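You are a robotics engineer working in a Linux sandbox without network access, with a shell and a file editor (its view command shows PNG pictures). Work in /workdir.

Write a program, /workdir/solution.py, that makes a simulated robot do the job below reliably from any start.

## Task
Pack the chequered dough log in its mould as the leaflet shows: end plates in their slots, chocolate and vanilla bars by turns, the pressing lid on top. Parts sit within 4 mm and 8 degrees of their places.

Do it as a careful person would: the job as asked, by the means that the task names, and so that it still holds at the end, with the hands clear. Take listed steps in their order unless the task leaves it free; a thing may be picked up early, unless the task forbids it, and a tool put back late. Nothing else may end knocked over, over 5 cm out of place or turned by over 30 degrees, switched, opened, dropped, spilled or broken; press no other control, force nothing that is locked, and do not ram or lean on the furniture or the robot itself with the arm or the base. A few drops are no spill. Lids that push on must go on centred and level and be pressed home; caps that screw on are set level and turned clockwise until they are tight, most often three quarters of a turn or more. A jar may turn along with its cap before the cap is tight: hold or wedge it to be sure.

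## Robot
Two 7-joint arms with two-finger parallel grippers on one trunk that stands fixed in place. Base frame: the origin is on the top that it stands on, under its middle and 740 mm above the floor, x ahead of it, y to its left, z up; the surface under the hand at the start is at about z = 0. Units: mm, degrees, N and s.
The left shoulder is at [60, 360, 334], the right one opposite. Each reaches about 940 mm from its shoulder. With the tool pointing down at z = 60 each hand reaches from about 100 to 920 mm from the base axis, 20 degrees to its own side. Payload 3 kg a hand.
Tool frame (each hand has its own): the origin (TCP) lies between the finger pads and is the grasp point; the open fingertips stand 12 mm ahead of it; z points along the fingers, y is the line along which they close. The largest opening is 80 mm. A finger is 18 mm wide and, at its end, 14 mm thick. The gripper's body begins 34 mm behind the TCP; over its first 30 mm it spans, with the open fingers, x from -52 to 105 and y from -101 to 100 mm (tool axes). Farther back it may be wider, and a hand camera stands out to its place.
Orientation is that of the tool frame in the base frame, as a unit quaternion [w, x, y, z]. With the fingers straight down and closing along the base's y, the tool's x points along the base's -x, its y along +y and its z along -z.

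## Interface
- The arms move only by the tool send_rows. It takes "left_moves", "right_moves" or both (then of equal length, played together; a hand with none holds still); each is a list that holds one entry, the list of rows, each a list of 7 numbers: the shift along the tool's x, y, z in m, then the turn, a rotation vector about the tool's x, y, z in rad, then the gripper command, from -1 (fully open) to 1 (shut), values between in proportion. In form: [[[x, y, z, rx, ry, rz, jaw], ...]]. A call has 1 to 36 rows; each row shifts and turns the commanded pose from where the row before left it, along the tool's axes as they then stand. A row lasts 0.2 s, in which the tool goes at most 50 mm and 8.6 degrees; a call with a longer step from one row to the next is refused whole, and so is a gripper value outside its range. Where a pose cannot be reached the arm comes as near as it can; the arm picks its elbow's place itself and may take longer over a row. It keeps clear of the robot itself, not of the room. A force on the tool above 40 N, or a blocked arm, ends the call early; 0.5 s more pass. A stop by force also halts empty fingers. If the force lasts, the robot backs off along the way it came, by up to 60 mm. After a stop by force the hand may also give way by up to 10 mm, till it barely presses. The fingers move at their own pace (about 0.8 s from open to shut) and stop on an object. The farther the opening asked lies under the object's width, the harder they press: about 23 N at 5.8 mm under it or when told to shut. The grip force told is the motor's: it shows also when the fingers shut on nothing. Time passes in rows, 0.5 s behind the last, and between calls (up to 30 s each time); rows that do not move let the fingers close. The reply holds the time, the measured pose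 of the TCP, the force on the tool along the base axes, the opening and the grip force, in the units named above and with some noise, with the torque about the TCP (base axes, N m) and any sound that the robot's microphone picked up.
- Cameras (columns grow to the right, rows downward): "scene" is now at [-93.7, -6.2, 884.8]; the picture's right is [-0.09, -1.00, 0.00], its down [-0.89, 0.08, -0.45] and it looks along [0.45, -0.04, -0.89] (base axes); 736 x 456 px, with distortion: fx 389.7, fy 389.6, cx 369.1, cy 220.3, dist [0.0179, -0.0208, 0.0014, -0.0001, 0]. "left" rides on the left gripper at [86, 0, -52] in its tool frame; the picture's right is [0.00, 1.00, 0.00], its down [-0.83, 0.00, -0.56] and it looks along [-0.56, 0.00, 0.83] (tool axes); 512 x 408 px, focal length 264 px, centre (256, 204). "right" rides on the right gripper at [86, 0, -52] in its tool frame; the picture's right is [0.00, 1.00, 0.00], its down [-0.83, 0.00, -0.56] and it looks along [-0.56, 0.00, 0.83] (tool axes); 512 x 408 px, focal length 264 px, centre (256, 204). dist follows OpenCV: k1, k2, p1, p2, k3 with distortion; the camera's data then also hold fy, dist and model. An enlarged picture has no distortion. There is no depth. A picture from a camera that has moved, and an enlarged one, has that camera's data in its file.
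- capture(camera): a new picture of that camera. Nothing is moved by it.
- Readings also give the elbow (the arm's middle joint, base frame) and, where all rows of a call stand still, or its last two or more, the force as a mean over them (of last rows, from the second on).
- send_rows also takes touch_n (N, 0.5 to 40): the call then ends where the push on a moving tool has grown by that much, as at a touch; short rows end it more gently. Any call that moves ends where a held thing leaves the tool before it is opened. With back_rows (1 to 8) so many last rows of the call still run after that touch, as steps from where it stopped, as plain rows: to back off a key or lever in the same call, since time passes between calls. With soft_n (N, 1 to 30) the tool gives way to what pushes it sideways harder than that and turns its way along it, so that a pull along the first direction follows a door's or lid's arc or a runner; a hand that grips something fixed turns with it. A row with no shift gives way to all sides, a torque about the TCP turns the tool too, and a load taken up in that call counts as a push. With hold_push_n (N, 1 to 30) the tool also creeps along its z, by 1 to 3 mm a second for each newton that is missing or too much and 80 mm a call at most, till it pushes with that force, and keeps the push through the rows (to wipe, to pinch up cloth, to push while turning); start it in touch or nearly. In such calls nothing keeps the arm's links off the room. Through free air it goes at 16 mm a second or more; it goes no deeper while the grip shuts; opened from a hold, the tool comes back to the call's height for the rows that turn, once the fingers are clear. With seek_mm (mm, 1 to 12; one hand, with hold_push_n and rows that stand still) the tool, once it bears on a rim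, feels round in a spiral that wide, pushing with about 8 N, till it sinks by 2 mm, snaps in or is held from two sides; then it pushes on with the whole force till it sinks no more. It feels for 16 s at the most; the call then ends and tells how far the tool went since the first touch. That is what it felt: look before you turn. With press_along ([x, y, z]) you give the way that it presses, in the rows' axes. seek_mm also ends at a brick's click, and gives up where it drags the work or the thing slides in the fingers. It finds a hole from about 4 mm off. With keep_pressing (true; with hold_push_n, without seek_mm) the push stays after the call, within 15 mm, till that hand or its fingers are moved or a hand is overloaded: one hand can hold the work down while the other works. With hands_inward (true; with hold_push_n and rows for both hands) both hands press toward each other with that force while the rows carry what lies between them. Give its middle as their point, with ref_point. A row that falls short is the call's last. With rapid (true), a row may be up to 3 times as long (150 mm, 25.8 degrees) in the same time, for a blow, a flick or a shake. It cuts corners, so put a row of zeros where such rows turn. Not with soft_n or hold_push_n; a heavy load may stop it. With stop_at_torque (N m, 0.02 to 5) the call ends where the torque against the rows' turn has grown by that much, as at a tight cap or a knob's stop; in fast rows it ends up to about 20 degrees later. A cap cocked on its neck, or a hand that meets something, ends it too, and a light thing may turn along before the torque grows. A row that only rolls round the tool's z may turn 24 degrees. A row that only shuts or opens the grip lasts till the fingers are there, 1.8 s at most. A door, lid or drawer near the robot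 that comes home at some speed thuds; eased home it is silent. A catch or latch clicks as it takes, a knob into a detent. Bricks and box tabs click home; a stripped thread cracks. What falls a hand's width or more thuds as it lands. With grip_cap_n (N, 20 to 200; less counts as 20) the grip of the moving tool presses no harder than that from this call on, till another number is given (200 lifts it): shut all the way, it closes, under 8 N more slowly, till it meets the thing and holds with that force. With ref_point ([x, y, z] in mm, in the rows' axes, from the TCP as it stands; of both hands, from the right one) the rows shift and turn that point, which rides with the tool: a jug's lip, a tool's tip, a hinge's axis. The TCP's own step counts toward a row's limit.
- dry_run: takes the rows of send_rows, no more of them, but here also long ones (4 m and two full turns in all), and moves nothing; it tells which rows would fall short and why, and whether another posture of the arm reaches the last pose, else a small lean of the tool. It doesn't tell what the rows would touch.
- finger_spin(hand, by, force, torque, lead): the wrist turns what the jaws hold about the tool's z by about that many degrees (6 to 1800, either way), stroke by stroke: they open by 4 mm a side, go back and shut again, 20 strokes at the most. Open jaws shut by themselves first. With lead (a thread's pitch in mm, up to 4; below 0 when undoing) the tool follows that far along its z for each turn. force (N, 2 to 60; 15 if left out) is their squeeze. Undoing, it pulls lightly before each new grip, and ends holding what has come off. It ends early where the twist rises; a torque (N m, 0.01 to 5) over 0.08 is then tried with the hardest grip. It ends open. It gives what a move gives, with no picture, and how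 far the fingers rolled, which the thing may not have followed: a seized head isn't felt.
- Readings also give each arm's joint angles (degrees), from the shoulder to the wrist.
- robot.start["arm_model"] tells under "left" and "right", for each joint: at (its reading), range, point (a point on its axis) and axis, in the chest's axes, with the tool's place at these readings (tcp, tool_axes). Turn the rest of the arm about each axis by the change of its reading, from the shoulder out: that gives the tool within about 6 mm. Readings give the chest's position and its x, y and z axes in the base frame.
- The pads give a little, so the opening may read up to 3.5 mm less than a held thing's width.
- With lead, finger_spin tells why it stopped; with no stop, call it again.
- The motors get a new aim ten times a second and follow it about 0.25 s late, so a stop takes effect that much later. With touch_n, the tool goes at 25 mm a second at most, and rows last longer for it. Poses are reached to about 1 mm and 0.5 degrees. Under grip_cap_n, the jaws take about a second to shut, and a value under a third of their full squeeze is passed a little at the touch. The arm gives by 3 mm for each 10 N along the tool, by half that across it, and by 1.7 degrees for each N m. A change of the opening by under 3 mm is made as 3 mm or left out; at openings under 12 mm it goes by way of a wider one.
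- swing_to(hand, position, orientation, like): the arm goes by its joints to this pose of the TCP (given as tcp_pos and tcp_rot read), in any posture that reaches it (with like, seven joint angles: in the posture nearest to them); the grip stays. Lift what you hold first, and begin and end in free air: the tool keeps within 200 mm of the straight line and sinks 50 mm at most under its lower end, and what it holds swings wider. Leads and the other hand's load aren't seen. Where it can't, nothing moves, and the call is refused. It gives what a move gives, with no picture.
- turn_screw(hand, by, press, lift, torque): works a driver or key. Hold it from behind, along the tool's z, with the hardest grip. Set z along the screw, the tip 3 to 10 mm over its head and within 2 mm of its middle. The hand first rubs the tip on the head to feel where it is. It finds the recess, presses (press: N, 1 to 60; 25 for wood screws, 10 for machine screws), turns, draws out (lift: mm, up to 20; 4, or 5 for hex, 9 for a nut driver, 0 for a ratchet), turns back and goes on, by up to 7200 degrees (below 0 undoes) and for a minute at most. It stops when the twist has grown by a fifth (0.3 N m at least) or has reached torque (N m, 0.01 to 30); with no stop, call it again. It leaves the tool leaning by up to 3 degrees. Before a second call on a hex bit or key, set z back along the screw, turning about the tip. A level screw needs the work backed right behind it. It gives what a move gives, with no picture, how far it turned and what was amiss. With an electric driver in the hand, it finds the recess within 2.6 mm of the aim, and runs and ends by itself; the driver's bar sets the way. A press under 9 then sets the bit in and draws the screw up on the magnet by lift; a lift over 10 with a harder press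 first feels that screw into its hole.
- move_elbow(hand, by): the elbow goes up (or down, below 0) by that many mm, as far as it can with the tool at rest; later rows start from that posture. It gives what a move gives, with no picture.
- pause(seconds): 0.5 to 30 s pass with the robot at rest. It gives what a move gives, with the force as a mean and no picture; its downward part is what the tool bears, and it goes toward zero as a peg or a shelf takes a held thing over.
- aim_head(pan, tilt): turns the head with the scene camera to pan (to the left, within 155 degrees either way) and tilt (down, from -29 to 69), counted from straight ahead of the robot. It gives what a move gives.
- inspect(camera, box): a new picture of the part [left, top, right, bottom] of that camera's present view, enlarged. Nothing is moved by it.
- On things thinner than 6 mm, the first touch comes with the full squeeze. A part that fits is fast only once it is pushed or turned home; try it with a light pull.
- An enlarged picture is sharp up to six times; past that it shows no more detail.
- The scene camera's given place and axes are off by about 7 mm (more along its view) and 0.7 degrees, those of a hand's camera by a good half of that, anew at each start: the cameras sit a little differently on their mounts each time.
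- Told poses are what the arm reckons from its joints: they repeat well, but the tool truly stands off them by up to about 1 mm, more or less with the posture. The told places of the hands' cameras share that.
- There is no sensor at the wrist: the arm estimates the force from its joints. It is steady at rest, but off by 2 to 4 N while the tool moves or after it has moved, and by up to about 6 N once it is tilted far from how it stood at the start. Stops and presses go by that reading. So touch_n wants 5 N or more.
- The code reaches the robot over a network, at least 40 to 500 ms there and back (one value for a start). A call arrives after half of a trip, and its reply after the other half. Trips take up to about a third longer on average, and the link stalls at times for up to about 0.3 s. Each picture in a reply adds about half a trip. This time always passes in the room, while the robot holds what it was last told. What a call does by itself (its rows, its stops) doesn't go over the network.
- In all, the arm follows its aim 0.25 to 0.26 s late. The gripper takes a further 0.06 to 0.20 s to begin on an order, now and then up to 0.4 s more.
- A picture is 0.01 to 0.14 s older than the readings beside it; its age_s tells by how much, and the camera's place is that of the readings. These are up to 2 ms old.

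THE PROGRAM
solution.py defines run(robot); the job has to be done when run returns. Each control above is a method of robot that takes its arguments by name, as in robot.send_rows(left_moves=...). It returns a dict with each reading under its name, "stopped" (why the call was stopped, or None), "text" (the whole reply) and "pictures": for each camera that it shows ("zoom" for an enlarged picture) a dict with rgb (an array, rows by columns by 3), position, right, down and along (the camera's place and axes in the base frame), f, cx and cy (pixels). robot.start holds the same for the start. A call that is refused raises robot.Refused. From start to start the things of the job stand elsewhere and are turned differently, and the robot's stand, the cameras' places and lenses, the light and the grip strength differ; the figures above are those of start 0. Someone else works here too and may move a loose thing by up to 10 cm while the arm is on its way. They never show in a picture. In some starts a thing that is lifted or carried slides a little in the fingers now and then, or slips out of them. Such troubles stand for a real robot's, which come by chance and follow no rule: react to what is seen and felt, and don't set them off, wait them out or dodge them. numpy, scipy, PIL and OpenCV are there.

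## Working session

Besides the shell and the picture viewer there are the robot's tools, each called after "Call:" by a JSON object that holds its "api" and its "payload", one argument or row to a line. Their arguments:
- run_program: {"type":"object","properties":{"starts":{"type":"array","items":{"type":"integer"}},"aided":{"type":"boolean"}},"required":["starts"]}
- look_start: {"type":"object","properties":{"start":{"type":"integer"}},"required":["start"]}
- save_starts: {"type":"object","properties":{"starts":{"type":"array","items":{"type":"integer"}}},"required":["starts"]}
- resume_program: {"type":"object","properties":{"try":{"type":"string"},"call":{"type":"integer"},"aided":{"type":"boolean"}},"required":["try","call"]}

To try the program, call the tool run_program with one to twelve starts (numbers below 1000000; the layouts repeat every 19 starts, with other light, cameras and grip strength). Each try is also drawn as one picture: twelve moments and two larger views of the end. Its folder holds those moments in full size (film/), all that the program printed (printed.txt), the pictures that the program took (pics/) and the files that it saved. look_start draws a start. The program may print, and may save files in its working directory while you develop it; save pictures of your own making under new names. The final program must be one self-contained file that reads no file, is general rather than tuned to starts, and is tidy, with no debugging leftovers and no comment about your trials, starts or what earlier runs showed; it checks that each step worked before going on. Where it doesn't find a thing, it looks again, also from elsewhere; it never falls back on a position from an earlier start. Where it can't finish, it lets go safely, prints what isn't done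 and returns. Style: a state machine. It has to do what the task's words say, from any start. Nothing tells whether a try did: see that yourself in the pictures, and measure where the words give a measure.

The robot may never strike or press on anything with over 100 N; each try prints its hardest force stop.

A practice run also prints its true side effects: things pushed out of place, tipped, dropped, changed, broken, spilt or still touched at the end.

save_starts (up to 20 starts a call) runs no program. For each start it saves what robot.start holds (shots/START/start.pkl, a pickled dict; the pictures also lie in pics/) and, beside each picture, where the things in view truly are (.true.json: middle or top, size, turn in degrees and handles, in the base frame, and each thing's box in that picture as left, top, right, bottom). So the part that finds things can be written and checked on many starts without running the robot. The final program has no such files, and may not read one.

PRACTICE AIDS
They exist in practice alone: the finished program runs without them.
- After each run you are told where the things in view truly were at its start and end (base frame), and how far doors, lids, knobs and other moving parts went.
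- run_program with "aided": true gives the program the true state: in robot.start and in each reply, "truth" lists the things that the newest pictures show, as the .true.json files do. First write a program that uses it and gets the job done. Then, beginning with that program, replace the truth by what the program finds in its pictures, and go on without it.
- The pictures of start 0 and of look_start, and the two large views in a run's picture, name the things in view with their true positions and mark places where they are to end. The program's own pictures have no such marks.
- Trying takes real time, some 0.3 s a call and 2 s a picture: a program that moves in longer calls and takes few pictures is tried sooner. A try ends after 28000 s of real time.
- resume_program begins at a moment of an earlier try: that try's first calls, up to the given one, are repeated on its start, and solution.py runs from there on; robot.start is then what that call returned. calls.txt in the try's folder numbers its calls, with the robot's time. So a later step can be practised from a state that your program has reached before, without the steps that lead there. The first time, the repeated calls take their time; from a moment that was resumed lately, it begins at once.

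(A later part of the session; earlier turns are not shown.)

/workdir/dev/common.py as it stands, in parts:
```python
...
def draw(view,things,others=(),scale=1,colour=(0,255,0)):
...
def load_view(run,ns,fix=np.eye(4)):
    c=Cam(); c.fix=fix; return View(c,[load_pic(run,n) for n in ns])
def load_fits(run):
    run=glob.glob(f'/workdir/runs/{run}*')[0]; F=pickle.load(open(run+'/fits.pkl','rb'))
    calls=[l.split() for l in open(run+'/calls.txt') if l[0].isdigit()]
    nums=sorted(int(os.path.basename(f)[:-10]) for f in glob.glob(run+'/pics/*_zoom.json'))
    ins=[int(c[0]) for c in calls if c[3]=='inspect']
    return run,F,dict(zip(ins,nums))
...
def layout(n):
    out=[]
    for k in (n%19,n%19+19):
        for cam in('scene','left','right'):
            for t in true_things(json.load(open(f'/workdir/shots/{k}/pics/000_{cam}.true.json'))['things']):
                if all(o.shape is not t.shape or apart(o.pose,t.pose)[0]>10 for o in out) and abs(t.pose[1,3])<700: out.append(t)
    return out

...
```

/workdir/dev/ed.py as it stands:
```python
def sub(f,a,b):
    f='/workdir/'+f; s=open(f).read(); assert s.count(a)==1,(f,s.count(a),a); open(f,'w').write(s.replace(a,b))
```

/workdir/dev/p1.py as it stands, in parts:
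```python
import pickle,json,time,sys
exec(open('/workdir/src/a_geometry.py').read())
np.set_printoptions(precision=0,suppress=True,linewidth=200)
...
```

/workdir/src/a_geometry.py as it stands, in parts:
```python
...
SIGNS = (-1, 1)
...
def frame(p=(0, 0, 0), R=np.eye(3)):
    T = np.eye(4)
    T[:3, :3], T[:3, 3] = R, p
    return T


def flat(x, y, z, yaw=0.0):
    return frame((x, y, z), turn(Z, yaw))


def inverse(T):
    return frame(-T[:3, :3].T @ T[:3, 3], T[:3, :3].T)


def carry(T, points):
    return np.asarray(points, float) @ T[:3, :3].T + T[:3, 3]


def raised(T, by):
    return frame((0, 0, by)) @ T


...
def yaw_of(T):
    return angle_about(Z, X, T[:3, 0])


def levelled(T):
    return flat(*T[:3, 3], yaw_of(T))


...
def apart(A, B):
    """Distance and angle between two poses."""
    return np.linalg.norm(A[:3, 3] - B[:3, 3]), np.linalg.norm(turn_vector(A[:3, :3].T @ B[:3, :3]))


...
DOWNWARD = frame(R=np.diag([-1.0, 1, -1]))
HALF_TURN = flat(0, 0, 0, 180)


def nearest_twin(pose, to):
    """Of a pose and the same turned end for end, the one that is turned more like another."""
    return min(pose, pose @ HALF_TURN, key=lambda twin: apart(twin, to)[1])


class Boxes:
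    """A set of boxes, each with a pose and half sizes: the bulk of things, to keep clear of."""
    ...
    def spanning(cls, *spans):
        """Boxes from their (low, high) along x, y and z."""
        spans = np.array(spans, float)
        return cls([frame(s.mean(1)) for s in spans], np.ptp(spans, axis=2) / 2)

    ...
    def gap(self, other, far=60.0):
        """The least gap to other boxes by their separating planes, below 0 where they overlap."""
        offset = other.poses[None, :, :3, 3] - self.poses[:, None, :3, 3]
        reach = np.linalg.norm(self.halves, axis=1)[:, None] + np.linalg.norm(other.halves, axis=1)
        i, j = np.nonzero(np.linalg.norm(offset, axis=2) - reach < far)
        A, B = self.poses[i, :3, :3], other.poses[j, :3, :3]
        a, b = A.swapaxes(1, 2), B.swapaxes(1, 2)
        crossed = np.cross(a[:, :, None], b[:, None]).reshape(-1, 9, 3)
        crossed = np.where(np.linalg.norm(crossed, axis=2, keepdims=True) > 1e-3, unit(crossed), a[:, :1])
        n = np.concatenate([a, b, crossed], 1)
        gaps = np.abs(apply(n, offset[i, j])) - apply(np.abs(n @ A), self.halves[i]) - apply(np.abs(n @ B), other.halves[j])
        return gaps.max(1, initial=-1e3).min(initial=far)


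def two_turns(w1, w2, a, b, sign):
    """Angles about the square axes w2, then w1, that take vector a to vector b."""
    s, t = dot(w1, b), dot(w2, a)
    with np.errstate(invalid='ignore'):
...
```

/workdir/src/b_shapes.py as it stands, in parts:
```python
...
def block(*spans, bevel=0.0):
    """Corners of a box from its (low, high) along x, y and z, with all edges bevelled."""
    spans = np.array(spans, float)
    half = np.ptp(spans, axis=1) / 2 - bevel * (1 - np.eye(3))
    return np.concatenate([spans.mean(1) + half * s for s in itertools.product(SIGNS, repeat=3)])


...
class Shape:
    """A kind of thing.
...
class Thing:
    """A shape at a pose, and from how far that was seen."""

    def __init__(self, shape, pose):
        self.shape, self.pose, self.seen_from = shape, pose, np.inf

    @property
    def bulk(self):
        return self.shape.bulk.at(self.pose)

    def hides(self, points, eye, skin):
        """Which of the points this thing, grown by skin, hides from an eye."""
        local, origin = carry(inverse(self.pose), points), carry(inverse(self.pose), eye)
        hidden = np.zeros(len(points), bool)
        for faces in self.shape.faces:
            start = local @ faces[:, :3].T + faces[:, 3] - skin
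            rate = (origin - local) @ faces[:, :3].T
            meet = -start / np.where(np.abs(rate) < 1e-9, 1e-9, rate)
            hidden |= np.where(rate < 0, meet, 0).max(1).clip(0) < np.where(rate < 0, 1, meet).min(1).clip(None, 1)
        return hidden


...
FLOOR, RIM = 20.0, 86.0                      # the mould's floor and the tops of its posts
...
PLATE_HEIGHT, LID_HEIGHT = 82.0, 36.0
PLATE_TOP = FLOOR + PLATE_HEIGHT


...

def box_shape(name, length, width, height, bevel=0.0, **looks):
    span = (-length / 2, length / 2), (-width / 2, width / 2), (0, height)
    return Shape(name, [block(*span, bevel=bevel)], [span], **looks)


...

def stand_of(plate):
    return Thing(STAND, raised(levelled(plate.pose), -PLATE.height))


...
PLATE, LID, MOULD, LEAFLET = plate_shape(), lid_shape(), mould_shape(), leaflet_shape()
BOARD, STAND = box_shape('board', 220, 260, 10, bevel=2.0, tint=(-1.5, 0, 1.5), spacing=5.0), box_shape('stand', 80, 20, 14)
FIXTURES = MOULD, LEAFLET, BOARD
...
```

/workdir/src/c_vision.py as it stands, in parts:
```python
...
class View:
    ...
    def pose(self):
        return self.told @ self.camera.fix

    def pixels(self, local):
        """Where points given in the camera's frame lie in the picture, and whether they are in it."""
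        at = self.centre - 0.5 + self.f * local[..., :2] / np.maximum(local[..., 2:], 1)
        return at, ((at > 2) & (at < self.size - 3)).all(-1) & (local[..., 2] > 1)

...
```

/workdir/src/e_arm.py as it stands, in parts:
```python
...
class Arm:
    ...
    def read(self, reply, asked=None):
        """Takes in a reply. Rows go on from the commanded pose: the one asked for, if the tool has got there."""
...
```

```bash
cd /workdir; ls runs | tail -12; ls runs/024_start15* | head -50; cat dev/lg.sh; cat dev/vs.py; cat dev/common.py; sh dev/lg.sh 024_start15 1 60 200
```

```text
021_start5
021_start8
021_start9
022_start0
023_start0
023_start1
024_start12
024_start14
024_start15
024_start16
024_start2
024_start3
calls.txt
film
film.png
fits.pkl
log.txt
pics
printed.txt
solution.py
v009.jpg
v014.jpg
v025.jpg
v037.jpg
v042.jpg
v045.jpg
v052.jpg
v055.jpg
v064.jpg
v073.jpg
v076.jpg
v083.jpg
v086.jpg
v095.jpg
v103.jpg
v106.jpg
v109.jpg
v112.jpg
v119.jpg
v133.jpg
v138.jpg
v141.jpg
v148.jpg
v162.jpg
v167.jpg
v170.jpg
v177.jpg
v191.jpg
v196.jpg
v199.jpg
v206.jpg
v220.jpg
v225.jpg
v228.jpg
v237.jpg
v242.jpg
v245.jpg
v252.jpg
v266.jpg
v271.jpg
v274.jpg
v281.jpg
# usage: lg.sh run from to
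sed -n "${2:-1},${3:-9999}p" /workdir/runs/$1*/log.txt | sed -e 's/  */ /g' -e 's/\[ /[/g' -e 's/chocolate/choc/;s/vanilla/van/' | cut -c1-${4:-170}
import sys,glob,cv2,numpy as np
run=glob.glob(f'/workdir/runs/{sys.argv[1]}*')[0]; n=int(sys.argv[2]); w=int(sys.argv[3])
ims=[]
for a in sys.argv[4:]:
    im=cv2.imread(f'{run}/v{int(a):03d}.jpg' if a[0]!='p' else glob.glob(f'{run}/pics/{int(a[1:]):03d}_*.png')[0]); im=cv2.resize(im,(w,int(w*im.shape[0]/im.shape[1])),interpolation=cv2.INTER_AREA if w<im.shape[1] else cv2.INTER_CUBIC)
    ims.append(cv2.putText(im,a,(5,22),0,.7,(0,255,255),2))
H=max(i.shape[0] for i in ims); out=np.zeros((H*((len(ims)+n-1)//n),w*n,3),np.uint8)
for k,i in enumerate(ims): out[k//n*H:k//n*H+i.shape[0],k%n*w:k%n*w+w]=i
cv2.imwrite('/workdir/dev/a.png',out)
import pickle,json,time,sys,glob,os
for f in sorted(glob.glob('/workdir/src/[a-f]_*.py')): exec(compile(open(f).read(),f,'exec'))
np.set_printoptions(precision=2,suppress=True,linewidth=200)
class Cam:
    def __init__(s): s.fix=np.eye(4); s.corrected=False
KIND={'chocolate dough bar':CHOCOLATE,'vanilla dough bar':VANILLA,'end plate':PLATE,'pressing lid':LID,'log mould':MOULD,'leaflet':LEAFLET,'dough bar board':BOARD,'mould parts board':BOARD}
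def true_things(T):
    out=[]
    for t in T:
        if t['name'] not in KIND: continue
        s=KIND[t['name']]; P=flat(*t['centre'],t['yaw'])
        if s in (MOULD,BOARD): P[2,3]=0
        if s is LEAFLET: P=at_height(P,0)@flat(0,-93.5,0)
        th=Thing(s,P); th.tilt=t.get('tilt',0); out.append(th)
    return out
def draw(view,things,others=(),scale=1,colour=(0,255,0)):
    im=np.clip(view.rgb-8,0,255).astype('u1')[:,:,::-1].copy()
    if scale!=1: im=cv2.resize(im,None,fx=scale,fy=scale,interpolation=cv2.INTER_CUBIC)
    for t in things:
        P,N,off,c,g=view.match(t,[o for o in list(things)+list(others) if o is not t],1.0)
        at=view.pixels(carry(inverse(view.pose),P))[0]
        good=(c>FAINT)&(np.abs(off)<.3+.6*g)
        for q,k in zip((at+.5)*scale-.5,good): cv2.circle(im,(int(q[0]*16),int(q[1]*16)),16,colour if k else (0,0,255),-1,cv2.LINE_AA,shift=4)
    return im
def six(T): return np.array([*T[:3,3],*turn_vector(T[:3,:3])])
def sheet(ims,n,name='/workdir/dev/a.png'):
    H=max(i.shape[0] for i in ims); W=max(i.shape[1] for i in ims)
    out=np.zeros((H*((len(ims)+n-1)//n),W*n,3),np.uint8)
    for k,i in enumerate(ims): out[k//n*H:k//n*H+i.shape[0],k%n*W:k%n*W+i.shape[1]]=i
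    cv2.imwrite(name,out)
def load_pic(run,n):
    f=glob.glob(f'{run}/pics/{n:03d}_zoom.json')[0]; p=json.load(open(f)); p['rgb']=cv2.imread(f[:-4]+'png')[:,:,::-1]; return p
def load_view(run,ns,fix=np.eye(4)):
    c=Cam(); c.fix=fix; return View(c,[load_pic(run,n) for n in ns])
def load_fits(run):
    run=glob.glob(f'/workdir/runs/{run}*')[0]; F=pickle.load(open(run+'/fits.pkl','rb'))
    calls=[l.split() for l in open(run+'/calls.txt') if l[0].isdigit()]
    nums=sorted(int(os.path.basename(f)[:-10]) for f in glob.glob(run+'/pics/*_zoom.json'))
    ins=[int(c[0]) for c in calls if c[3]=='inspect']
    return run,F,dict(zip(ins,nums))
SH={s.name:s for s in(CHOCOLATE,VANILLA,PLATE,LID,MOULD,LEAFLET,BOARD,STAND)}
def others_of(L): return [Thing(SH.get(n) or hand_shape(17),P) for n,P in L]

def layout(n):
    out=[]
    for k in (n%19,n%19+19):
        for cam in('scene','left','right'):
            for t in true_things(json.load(open(f'/workdir/shots/{k}/pics/000_{cam}.true.json'))['things']):
                if all(o.shape is not t.shape or apart(o.pose,t.pose)[0]>10 for o in out) and abs(t.pose[1,3])<700: out.append(t)
    return out

def use(name): exec(open(f'/workdir/dev/{name}.py').read().split('\nif __name__')[0],globals())
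get_bearings #0 t=0 cpu=1 None
 v9 settle mould 0.85 at [323. 125.9 1.8] moved [-4.1 7. 1.8 -0. -0. 0.6] 
 v9 settle leaflet 0.63 at [486. 112.7 7.2] moved [3.5 -5.9 7.2 -0. 0. 2.6] 
 #12 swing right [-47. -31. 105. 123. 37. 55. 116.] off 1.4
 #13 r to [323. 125.9 220. ] off [-0.2 -0.1 -0.7] [0. -0.2 -0. ] F [-1.3, -2.9, -0.6] w 79.9 0.1
 #15 r to [323. 125.9 160. ] off [0.3 0.7 -1.1] [0. 0.2 0.1] F [-0.6, 0.0, -1.3] w 79.9 0.2
 #17 r to [323. 125.9 170. ] off [-0.1 -0.8 0.1] [-0.1 0.2 0.2] F [0.4, -2.0, -1.3] w 79.9 0.0
 v14 correct_camera mould 0.90 at [320.3 99.3 -0. ] moved [-26.7 3. -1.8 0. 0. -0.4] err [0.3 -0.7 -0. ] 0.2 tilt 0.0/0 [4.3 1.3 6.8 -0.1 0. -0.1]
 #23 swing left [-2. -31. 51. 158. 33. 48. -59.] off 2.3
 #24 l to [320.3 99.3 220. ] off [0.2 0.1 -0.1] [-0.4 0.3 0.4] F [-0.8, -1.4, 0.2] w 79.9 0.0
 #26 l to [320.3 99.3 160. ] off [-0.2 0.1 0.1] [0. -0.1 0.5] F [-0.3, -0.7, -1.2] w 79.9 0.1
 #28 l to [320.3 99.3 170. ] off [-0.6 -0.2 0.4] [-0.2 -0.1 -0.1] F [0.1, -1.2, -0.4] w 79.9 0.1
 v25 correct_camera mould 0.93 at [321.1 100.2 -0. ] moved [1. -0.9 -0. -0. 0. -0.3] err [1.1 0.2 -0. ] -0.0 tilt 0.0/0 [4.5 0.4 -5.8 0.3 -0. -0.1]
 v9 correct_camera mould 0.88 at [321.1 100.2 -0. ] moved [0. -0. -0. 0. -0. 0.] err [1.1 0.2 -0. ] -0.0 tilt 0.0/0 [5.3 1.3 -1.3 -0.1 1.2 0.4]
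 v9 settle leaflet 0.53 at [487.2 83.9 0.1] moved [28.8 0.9 -7. -0. -0. -0.3] 
 v9 settle board 0.80 at [325.4 -163. -0.1] moved [0.9 -1.5 -0.1 0. 0. -3.5] err [2.4 -1. -12.1] 0.5 tilt 0.0/0 
 v9 settle board 0.29 at [318. 365. -0.] moved [-5.7 -2. -0. 0. 0. -2. ] err [10. -4. -5.] 74.0 tilt 0.0/0 
 v9 settle board 0.55 at [553.8 -648.3 0. ] moved [-4.3 -1.8 0. -0. -0. -0.1] err [230.8 -486.3 -12. ] -1.1 tilt 0.0/0 
 v9 settle board 0.35 at [120. 605.7 -0. ] moved [1.7 -0. -0. 0. 0. -0.3] err [-188. 236.7 -5. ] -4.3 tilt 0.0/0 
 v9 settle board 0.20 at [355. -314.2 -0. ] moved [-5.8 5.5 -0. 0. -0. -0.3] err [32. -152.2 -12. ] 3.7 tilt 0.0/0 
 v9 settle board 0.19 at [119.1 294.3 -0. ] moved [0.8 2.3 -0. -0. -0. 0.8] err [-188.9 -74.7 -5. ] -53.2 tilt 0.0/0 
 v9 settle board 0.15 at [284.9 147.3 -0. ] moved [2.5 2. -0. 0. -0. 1.6] err [-23.1 -221.7 -5. ] 62.6 tilt 0.0/0 
 v9 settle end plate 1.00 at [425.8 -215.4 50.9] moved [5. 3.7 -0. 0. 0. -4.2] err [1.8 -0.4 -0.1] 0.8 tilt 0.0/0 
 v9 settle end plate 0.91 at [367.1 -217.5 50.9] moved [2.8 2.6 -0. 0. 0. -5.5] err [3.1 -1.5 -0.1] -0.5 tilt 0.0/0 
 v9 settle van bar 1.00 at [189.1 -255.6 18.1] moved [0.4 4.5 9.1 -1.8 -7.7 5.5] err [1.1 -0.6 0.1] -0.4 tilt 7.9/9 
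 v9 settle van bar 0.98 at [184.5 -34.8 9. ] moved [1.5 1.2 -0. 0. 0. 3.5] err [0.5 0.2 -0. ] -0.5 tilt 0.0/90 
 v9 settle van bar 1.00 at [265.1 -190.8 18.9] moved [-2. -0.5 -0. 0. 0. 2.6] err [1.1 0.2 -0.1] -0.4 tilt 0.0/0 
 v9 settle van bar 0.91 at [252.6 -137.3 18.9] moved [-0.4 3.7 -0. -0. -0. 1.1] err [0.6 -0.3 -0.1] 0.1 tilt 0.0/0 
 v9 settle choc bar 1.00 at [300. 291.4 9. ] moved [-5.2 -0.9 0. -0. 0. -2.4] err [5. 4.4 -10. ] -0.4 tilt 0.0/0 
 v9 settle choc bar 0.98 at [379.8 440. 9. ] moved [0.2 -0.7 0. -0. -0.1 1.5] err [5.8 6. -10. ] 0.5 tilt 0.1/0 
 v9 settle choc bar 0.97 at [426.1 285. 9. ] moved [0.7 -5.2 0. -0. -0. 6.1] err [7.1 4. -10. ] 0.1 tilt 0.0/0 
 v9 settle choc bar 0.71 at [195.6 250.3 9. ] moved [1.9 -5.3 0. 0. -0. 8.7] err [4.6 6.3 -9. ] -1.3 tilt 0.0/9 
 v9 settle choc bar 0.50 at [181. -188.1 15.8] moved [1.9 2.1 6.8 -33.5 0.7 2.3] err [-10. -432.1 -2.2] 16.0 tilt 33.5/9 
 v9 settle choc bar 0.48 at [250.9 123.1 9. ] moved [5. 2.3 -0. 0. -0. 2.1] err [59.9 -120.9 -9. ] 16.1 tilt 0.0/9 
 v9 settle choc bar 0.46 at [273.9 370.6 9. ] moved [0.5 -0.3 0. 0. 0. -3. ] err [29.9 -30.4 -10. ] 0.0 tilt 0.0/0 
 v9 settle choc bar 0.43 at [463.1 -63.5 17.5] moved [-6.7 6.7 8.5 33.7 -2.3 6.1] err [44.1 -344.5 -1.5] 15.1 tilt 33.8/0 
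 v9 settle choc bar 0.30 at [137.3 -258.1 9. ] moved [-2.6 3.2 0. 0. 0. -3. ] err [-53.7 -502.1 -9. ] -53.0 tilt 0.0/9 
 v9 settle choc bar 0.39 at [261. 539.9 9. ] moved [1.9 -1. 0. -0. -0. 1.6] err [17. 138.9 -10. ] -35.4 tilt 0.0/0 
 v9 settle choc bar -1.00 at [162. -22. 9.] moved [0. 0. 0. 0. 0. 0.] err [-29. -266. -9.] -66.0 tilt 0.0/9 
 v9 settle choc bar 0.42 at [394.3 -28.8 14.8] moved [-5.1 2.5 5.8 -10.6 4.1 0.3] err [-24.7 -309.8 -4.2] -54.1 tilt 11.3/0 
 v9 settle choc bar 0.42 at [465.9 233.8 9. ] moved [3.9 -2.8 0. 0. -0. 2.1] err [46.9 -47.2 -10. ] 12.1 tilt 0.0/0 
 v9 settle choc bar 0.45 at [179.4 -105.3 15.3] moved [8.1 2.8 6.3 -33.5 -0.4 -4.1] err [-11.6 -349.3 -2.7] 18.2 tilt 33.5/9 
 v9 settle choc bar 0.41 at [406. -661.6 9. ] moved [4.4 1.1 -0. -0. 0. 1.6] err [215. -905.6 -9. ] 15.6 tilt 0.0/9 
 v9 settle choc bar 0.47 at [467.6 12.4 9. ] moved [-0.6 2.4 0. -0. -0. 2.3] err [48.6 -268.6 -10. ] 12.3 tilt 0.0/0 
 v9 settle pressing lid 0.74 at [395.6 -67.4 27.9] moved [5.5 -1.4 -0. 0.1 0. 4.7] err [1.6 -0.4 -0.1] -0.3 tilt 0.1/0 
search #29 t=51 cpu=39 None
 v37 fit board 0.92 at [325.3 -163. -0.1] moved [-0. 0.1 -0. 0. 0. 0. ] 
 v37 fit board 0.54 at [553.5 -648.2 0. ] moved [0.1 0.3 -0. 0. 0. 0. ] 
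 v37 settle choc bar 0.96 at [292. 285.3 27. ] moved [2.3 2. -0. 0. -0. -2.1] err [-3. -1.7 8. ] -0.1 tilt 0.0/0 
 v37 settle choc bar 0.97 at [370.1 431. 27. ] moved [-2.5 1.2 -0. 0. -0. 1.2] err [-3.9 -3. 8. ] 0.2 tilt 0.0/0 
choose #37 t=88 cpu=45 None
 plan right [425.8 -215.4 50.9] cost 4 [0. 0. 33. 0. 0. 0.] 15 0
approach #37 t=88 cpu=45 end plate 1
 #39 swing right [-8. -35. 33. 157. 22. 56. -85.] off 1.5
 #40 r to [386.3 -216.7 273.7] off [0. 0.1 0.1] [0. 0. 0.] F [-0.8, -1.6, -0.9] w 0.0 14.4
 #41 r to [386.3 -216.6 273.8] off [0. 0.1 -0. ] [0. 0. 0.] F [-0.9, -1.7, -0.8] w 14.9 0.1
 v42 settle end plate 1.00 at [423.3 -214.9 50.9] moved [0.6 2.4 -0. 0.1 -0. -0.1] err [-0.7 0.1 -0.1] 0.7 tilt 0.1/0 
 v42 fit board 1.00 at [321.6 -163.2 -0.1] moved [-0.1 3.7 0. 0. -0. 0.1] err [-1.4 -1.2 -12.1] 0.6 tilt 0.0/0 
 v42 fit board 0.00 at [553.5 -648.2 0. ] moved [0. 0. 0. 0. 0. 0.] err [230.5 -486.2 -12. ] -1.1 tilt 0.0/0 
 v42 settle end plate 1.00 at [363.2 -216.9 50.9] moved [0.7 4. -0. -0. -0. 1.3] err [-0.8 -0.9 -0.1] 0.8 tilt 0.0/0 
```

View /workdir/runs/024_start15/v009.jpg

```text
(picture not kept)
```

```bash
cd /workdir; cat dev/s2.py; echo ------; cat dev/h0.py; echo ------; cat dev/h1.py; echo -----; cat dev/ed.py; export OMP_NUM_THREADS=1 OPENBLAS_NUM_THREADS=1; python - <<'E'
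exec(open('dev/common.py').read())
for n in range(19):
    L=layout(n); m=[t for t in L if t.shape is MOULD][0]
    print(n,[((t.pose-m.pose)[:2,3].round(),round(yaw_of(t.pose))) for t in L if t.shape is BOARD],[ (t.pose[:2,3].round(),round(yaw_of(t.pose))) for t in L if t.shape is PLATE])
E
```

```text
exec(open('/workdir/dev/common.py').read())
_settle=settle; ims=[]
def crop(v,t,o,txt):
    im=draw(v,[t],o,scale=2); a=v.pixels(carry(inverse(v.pose),t.pose[:3,3]))[0]*2
    im=cv2.getRectSubPix(im,(380,380),(float(a[0]),float(a[1])))
    return cv2.putText(im,txt,(5,20),0,.6,(0,255,255),2)
def settle(t,v,o):
    s=_settle(t,v,o); d=min(apart(t.pose,q.pose)[0] for q in TT if q.shape is t.shape); c=v[0].likeness(t.shape,t.pose[None],4)[0]; out.append(f'{s:.2f}/{c:.2f}/{d:.0f}')
    if (d<20)!=(s>SURE) or (d<20 and s<.8): ims.append(crop(v[0],t,o,f'{n} {t.shape.name[:4]} {s:.2f} z{t.pose[2,3]:.0f} t{tilt_of(t.pose):.0f}'))
    return s
for run in sys.argv[1:]:
    n=int(run.rstrip('/').split('start')[1])
    if os.path.exists(run+'/log.pkl'): v=View(Cam(),pickle.load(open(run+'/log.pkl','rb'))['tiles'])
    else: v=load_view(run,sorted(int(os.path.basename(f)[:-10]) for f in glob.glob(run+'/pics/*_zoom.json'))[:4])
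    T=json.load(open(f'shots/{n%19}/pics/000_scene.true.json'))['things']
    TT=layout(n); known=[]; line=[]
    for sh,area,cnt in((MOULD,[[220,-350],[560,350]],1),(LEAFLET,[[400,-450],[700,450]],1),(BOARD,[[230,-520],[480,520]],2),(PLATE,[[120,-650],[650,650]],2),(VANILLA,[[120,-650],[650,650]],4),(CHOCOLATE,[[120,-650],[650,650]],5),(LID,[[120,-650],[650,650]],1)):
        t0=time.time(); out=[]; f=seek(sh,v,np.array(area),known,cnt)
        line+=[f'|{sh.name[:4]} {len(f)}',*out]
        if sh is MOULD:
            sh_=frame([t for t in TT if t.shape is MOULD][0].pose[:3,3]-f[0].pose[:3,3]); v.camera.fix=inverse(v.told)@sh_@v.told; f=[t for t in TT if t.shape is MOULD]; fit(f[0],[v],[],[.001]*6,reaches=(14,10,6,4,2.5,1.5,1,.7),camera_spread=[5,5,7,.6,.6,.6]); v.camera.corrected=True
        known+=f
    print(n,*line)
if ims: sheet(ims[:15],5)
------
# collects logged fits with their truth into dev/cases.pkl
exec(open('/workdir/dev/common.py').read())
import re
cases=[]
for r in sys.argv[1:]:
  for d in sorted(glob.glob(f'runs/{r}*')):
    run,F,M=load_fits(os.path.basename(d))
    lines=[l for l in open(run+'/log.txt') if re.match(r'\s+v\d+ ',l)]
    assert len(lines)==len(F)
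    for l,(n,name,sh,first,last,fix,oth) in zip(lines,F):
        m=re.search(r'err \[([^\]]*)\] (\S+) tilt \S+/(\S+)',l)
        if not m or sh=='mould' or name=='fit': continue
        if name=='best_fit': ns2=[M[n+2]] if n+2 in M else None
        if name=='best_fit' and not ns2: continue
        e=np.array(m[1].split(),float); ns=[M[n]]
        if n-1 in M and n-2 in M and n-3 in M: ns=[M[k] for k in range(n-3,n+1)]
        cases.append(dict(name=name,ns2=ns2 if name=='best_fit' else None,run=run,n=n,ns=ns,sh=sh,first=first,last=last,fix=fix,oth=oth,true=last[:3,3]-e,yaw=yaw_of(last)-float(m[2]),tilt=float(m[3]),share=float(l.split(' at ')[0].split()[-1])))
pickle.dump(cases,open('dev/cases.pkl','wb')); print(len(cases))
------
exec(open('/workdir/dev/common.py').read())
np.set_printoptions(precision=1)
layout=functools.cache(layout)
C=pickle.load(open('dev/cases.pkl','rb')); R=collections.defaultdict(list); v=None; seen=set(); t0=time.time()
for c in C:
    if np.linalg.norm((c['last'][:3,3]-c['true'])[:2])>25 or (len(sys.argv)>1 and sys.argv[1] not in c['sh']): continue
    if v is None or key!=(c['run'],c['n']):
        key=c['run'],c['n']; v=load_view(c['run'],c['ns'],c['fix']); v.camera.corrected=True
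    d=np.linalg.norm(v.pose[:3,3]-c['true']); kind='near' if d<200 else 'far' if d<500 else 'scene'
    if c['name']!='settle': kind=c['name'][-4:]
    if kind not in os.environ.get('K','near far scene held _fit'): continue
    k=(c['run'],kind,c['sh'],*np.round(c['true']).tolist(),*np.round(v.pose[:3,3]/20).tolist())
    if k in seen or ('021_start3' in c['run'] and kind=='scene'): continue
    seen.add(k)
    t=Thing(SH[c['sh']],c['first']); O=others_of(c['oth'])
    if kind=='held': s=settle_held(t,v,O[0])
    elif kind=='_fit': s=best_fit(t,[v,load_view(c['run'],c['ns2'],c['fix'])],O,[(c['first']@frame((x,0,0)),(2,2,.5,.5,.5,2)) for x in(0,-3,3)])
    else: s=settle(t,[v],O+([] if any(o[0]=='board' for o in c['oth']) else [b for b in layout(int(c['run'].split('start')[1])) if b.shape is BOARD]))
    e=t.pose[:3,3]-c['true']; tilt=c['tilt'] if c['tilt']<45 else abs(90-c['tilt'])
    ey=(yaw_of(t.pose)-c['yaw']+90)%180-90
    R[c['sh'],kind].append((np.linalg.norm(e[:2]),e[2],abs(tilt_of(t.pose)-tilt),abs(ey),s,s<.7))
    lim={'held':2.5,'_fit':2.5,'near':2.5,'far':4,'scene':7}[kind]
    if np.linalg.norm(e)>lim or s<.7 or (kind!='scene' and abs(tilt_of(t.pose)-tilt)>4): print(c['run'][-11:],c['n'],c['sh'][:4],kind,round(s,2),e,round(ey,1),round(tilt_of(t.pose),1),c['tilt'],c['true'].round(),'') if 'Q' not in os.environ else 0
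for k,r in sorted(R.items()):
    r=np.array(r); print(k,len(r),'xy %.1f z %.1f±%.1f tilt %.1f yaw %.1f share %.2f'%(r[:,0].mean(),r[:,1].mean(),r[:,1].std(),r[:,2].mean(),r[:,3].mean(),r[:,4].mean()),int(r[:,5].sum()))
print(time.time()-t0)
-----
def sub(f,a,b):
    f='/workdir/'+f; s=open(f).read(); assert s.count(a)==1,(f,s.count(a),a); open(f,'w').write(s.replace(a,b))
0 [(array([ -1., 274.]), -94), (array([ -28., -253.]), -94)] [(array([ 379., -261.]), -94), (array([ 439., -265.]), -94)]
1 [(array([   4., -266.]), -93), (array([-17., 267.]), -95)] [(array([ 411., -373.]), -93), (array([ 471., -376.]), -93)]
2 [(array([ -10., -254.]), -87), (array([-17., 299.]), -84)] [(array([ 402., -357.]), -87), (array([ 462., -354.]), -87)]
3 [(array([   6., -261.]), -89), (array([-24., 286.]), -97)] [(array([ 418., -465.]), -89), (array([ 478., -464.]), -89)]
4 [(array([ -17., -245.]), -84), (array([-20., 256.]), -89)] [(array([ 398., -246.]), -84), (array([ 458., -240.]), -84)]
5 [(array([  -4., -252.]), -81), (array([-12., 260.]), -84)] [(array([ 414., -250.]), -81), (array([ 474., -241.]), -81)]
6 [(array([-12., 298.]), -84), (array([ -15., -269.]), -84)] [(array([ 401., -369.]), -84), (array([ 460., -363.]), -84)]
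7 [(array([ -3., 291.]), -93), (array([   0., -256.]), -88)] [(array([ 412., -210.]), -88), (array([ 472., -208.]), -88)]
8 [(array([ -12., -254.]), -98), (array([  1., 272.]), -97)] [(array([ 389., -365.]), -98), (array([ 448., -373.]), -98)]
9 [(array([ -9., 227.]), -92), (array([ -17., -267.]), -87)] [(array([ 345., -270.]), -87), (array([ 405., -267.]), -87)]
10 [(array([  -4., -269.]), -85), (array([-10., 270.]), -92)] [(array([ 411., -270.]), -85), (array([ 471., -264.]), -85)]
11 [(array([ -10., -260.]), -101), (array([ -1., 248.]), -94)] [(array([ 389., -371.]), -101), (array([ 448., -383.]), -101)]
12 [(array([ -10., -260.]), -90), (array([ -8., 254.]), -93)] [(array([ 400., -365.]), -90), (array([ 460., -365.]), -90)]
13 [(array([ -6., 308.]), -86), (array([   3., -270.]), -94)] [(array([ 409., -277.]), -94), (array([ 469., -282.]), -94)]
14 [(array([ -10., -260.]), -90), (array([ -8., 241.]), -96)] [(array([ 400., -365.]), -90), (array([ 460., -365.]), -90)]
15 [(array([-12., 269.]), -86), (array([   3., -262.]), -89)] [(array([ 364., -216.]), -89), (array([ 424., -215.]), -89)]
16 [(array([   0., -268.]), -96), (array([-11., 251.]), -98)] [(array([ 403., -327.]), -96), (array([ 463., -334.]), -96)]
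17 [(array([ -10., -260.]), -90), (array([ -2., 277.]), -93)] [(array([ 400., -265.]), -90), (array([ 460., -265.]), -90)]
18 [(array([ -8., 242.]), -86), (array([ -12., -275.]), -77)] [(array([ 409., -369.]), -77), (array([ 468., -355.]), -77)]
```

```bash
cd /workdir; cp -r src src_024; python - <<'E'
exec(open('dev/ed.py').read())
# ---- geometry
sub('src/a_geometry.py','''HALF_TURN = flat(0, 0, 0, 180)


def nearest_twin(pose, to):
    """Of a pose and the same turned end for end, the one that is turned more like another."""
    return min(pose, pose @ HALF_TURN, key=lambda twin: apart(twin, to)[1])
''','''TWINS = np.array([frame(R=np.diag(signs)) for signs in ((1, 1, 1), (-1, -1, 1), (1, -1, -1), (-1, 1, -1))])     # a box looks the same so


def nearest_twin(pose, to):
    """Of a pose and the same turned end for end or upside down, the one that is turned most like another."""
    return min(pose @ TWINS, key=lambda twin: apart(twin, to)[1])
''')
sub('src/a_geometry.py','''        return gaps.max(1, initial=-1e3).min(initial=far)

''','''        return gaps.max(1, initial=-1e3).min(initial=far)


TABLE = Boxes.spanning(((-2000, 2000), (-2000, 2000), (-100, 0)))

''')
# ---- shapes
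sub('src/b_shapes.py','''    """A shape at a pose, and from how far that was seen."""

    def __init__(self, shape, pose):
        self.shape, self.pose, self.seen_from = shape, pose, np.inf
''','''    """A shape at a pose, whether it has fallen and may lie anyhow, and from how far it was seen."""

    def __init__(self, shape, pose, tumbled=False):
        self.shape, self.pose, self.tumbled, self.seen_from = shape, pose, tumbled, np.inf
''')
sub('src/b_shapes.py','''def box_shape(name, length, width, height, bevel=0.0, **looks):
    span = (-length / 2, length / 2), (-width / 2, width / 2), (0, height)
    return Shape(name, [block(*span, bevel=bevel)], [span], **looks)
''','''def board_shape():
    span = (-110, 110), (-130, 130), (0, BOARD_TOP)
    return Shape('board', [block(*span, bevel=2.0)], [span], tint=(-1.5, 0, 1.5), spacing=5.0)


def stand_shape():
    cheeks = [((-40, 40), sides, (0, 14)) for sides in ((-10, -3), (3, 10))]
    return Shape('stand', [block(*span) for span in cheeks], cheeks)


def upper_arm_shape():
    """A parked arm from its shoulder to its elbow."""
    shoulder, elbow = ((-68, 68), (-105, 105), (-68, 68)), ((-290, -160), (-105, 105), (160, 290))
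    return Shape('upper arm', [np.concatenate([block(*span, bevel=35) for span in (shoulder, elbow)])], [shoulder], spacing=50.0)
''')
sub('src/b_shapes.py','''PLATE_TOP = FLOOR + PLATE_HEIGHT
''','''PLATE_TOP, BOARD_TOP = FLOOR + PLATE_HEIGHT, 10.0
''')
sub('src/b_shapes.py','''def stand_of(plate):
    return Thing(STAND, raised(levelled(plate.pose), -PLATE.height))
''','''def stands_of(part):
    """An end plate that is upright on the bench has a stand; other parts have none."""
    return [Thing(STAND, raised(levelled(part.pose), -PLATE.height))] if part.shape is PLATE and not part.tumbled else []
''')
sub('src/b_shapes.py','''BOARD, STAND = box_shape('board', 220, 260, 10, bevel=2.0, tint=(-1.5, 0, 1.5), spacing=5.0), box_shape('stand', 80, 20, 14)''','''BOARD, STAND, UPPER_ARM = board_shape(), stand_shape(), upper_arm_shape()''')
E
export OMP_NUM_THREADS=1 OPENBLAS_NUM_THREADS=1; python - <<'E'
exec(open('dev/common.py').read())
run,F,M=load_fits('024_start15')
v=load_view(run,[M[k] for k in range(6,10)],[f for f in F if f[1]=='correct_camera'][-1][5])
im=draw(v,[Thing(UPPER_ARM,flat(60,s*360,334)) for s in SIGNS])
for s in SIGNS:
    t=Thing(UPPER_ARM,flat(60,s*360,334))
    g=np.array([(x,y,0) for x in range(0,400,8) for y in range(-800,800,8)],float)
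    for q in v.pixels(carry(inverse(v.pose),g[t.hides(g,v.pose[:3,3],0)]))[0]: cv2.circle(im,(int(q[0]),int(q[1])),1,(255,0,0),-1)
cv2.imwrite('dev/a.png',cv2.resize(im,None,fx=.75,fy=.75,interpolation=cv2.INTER_AREA))
E
```

```text
(no output)
```

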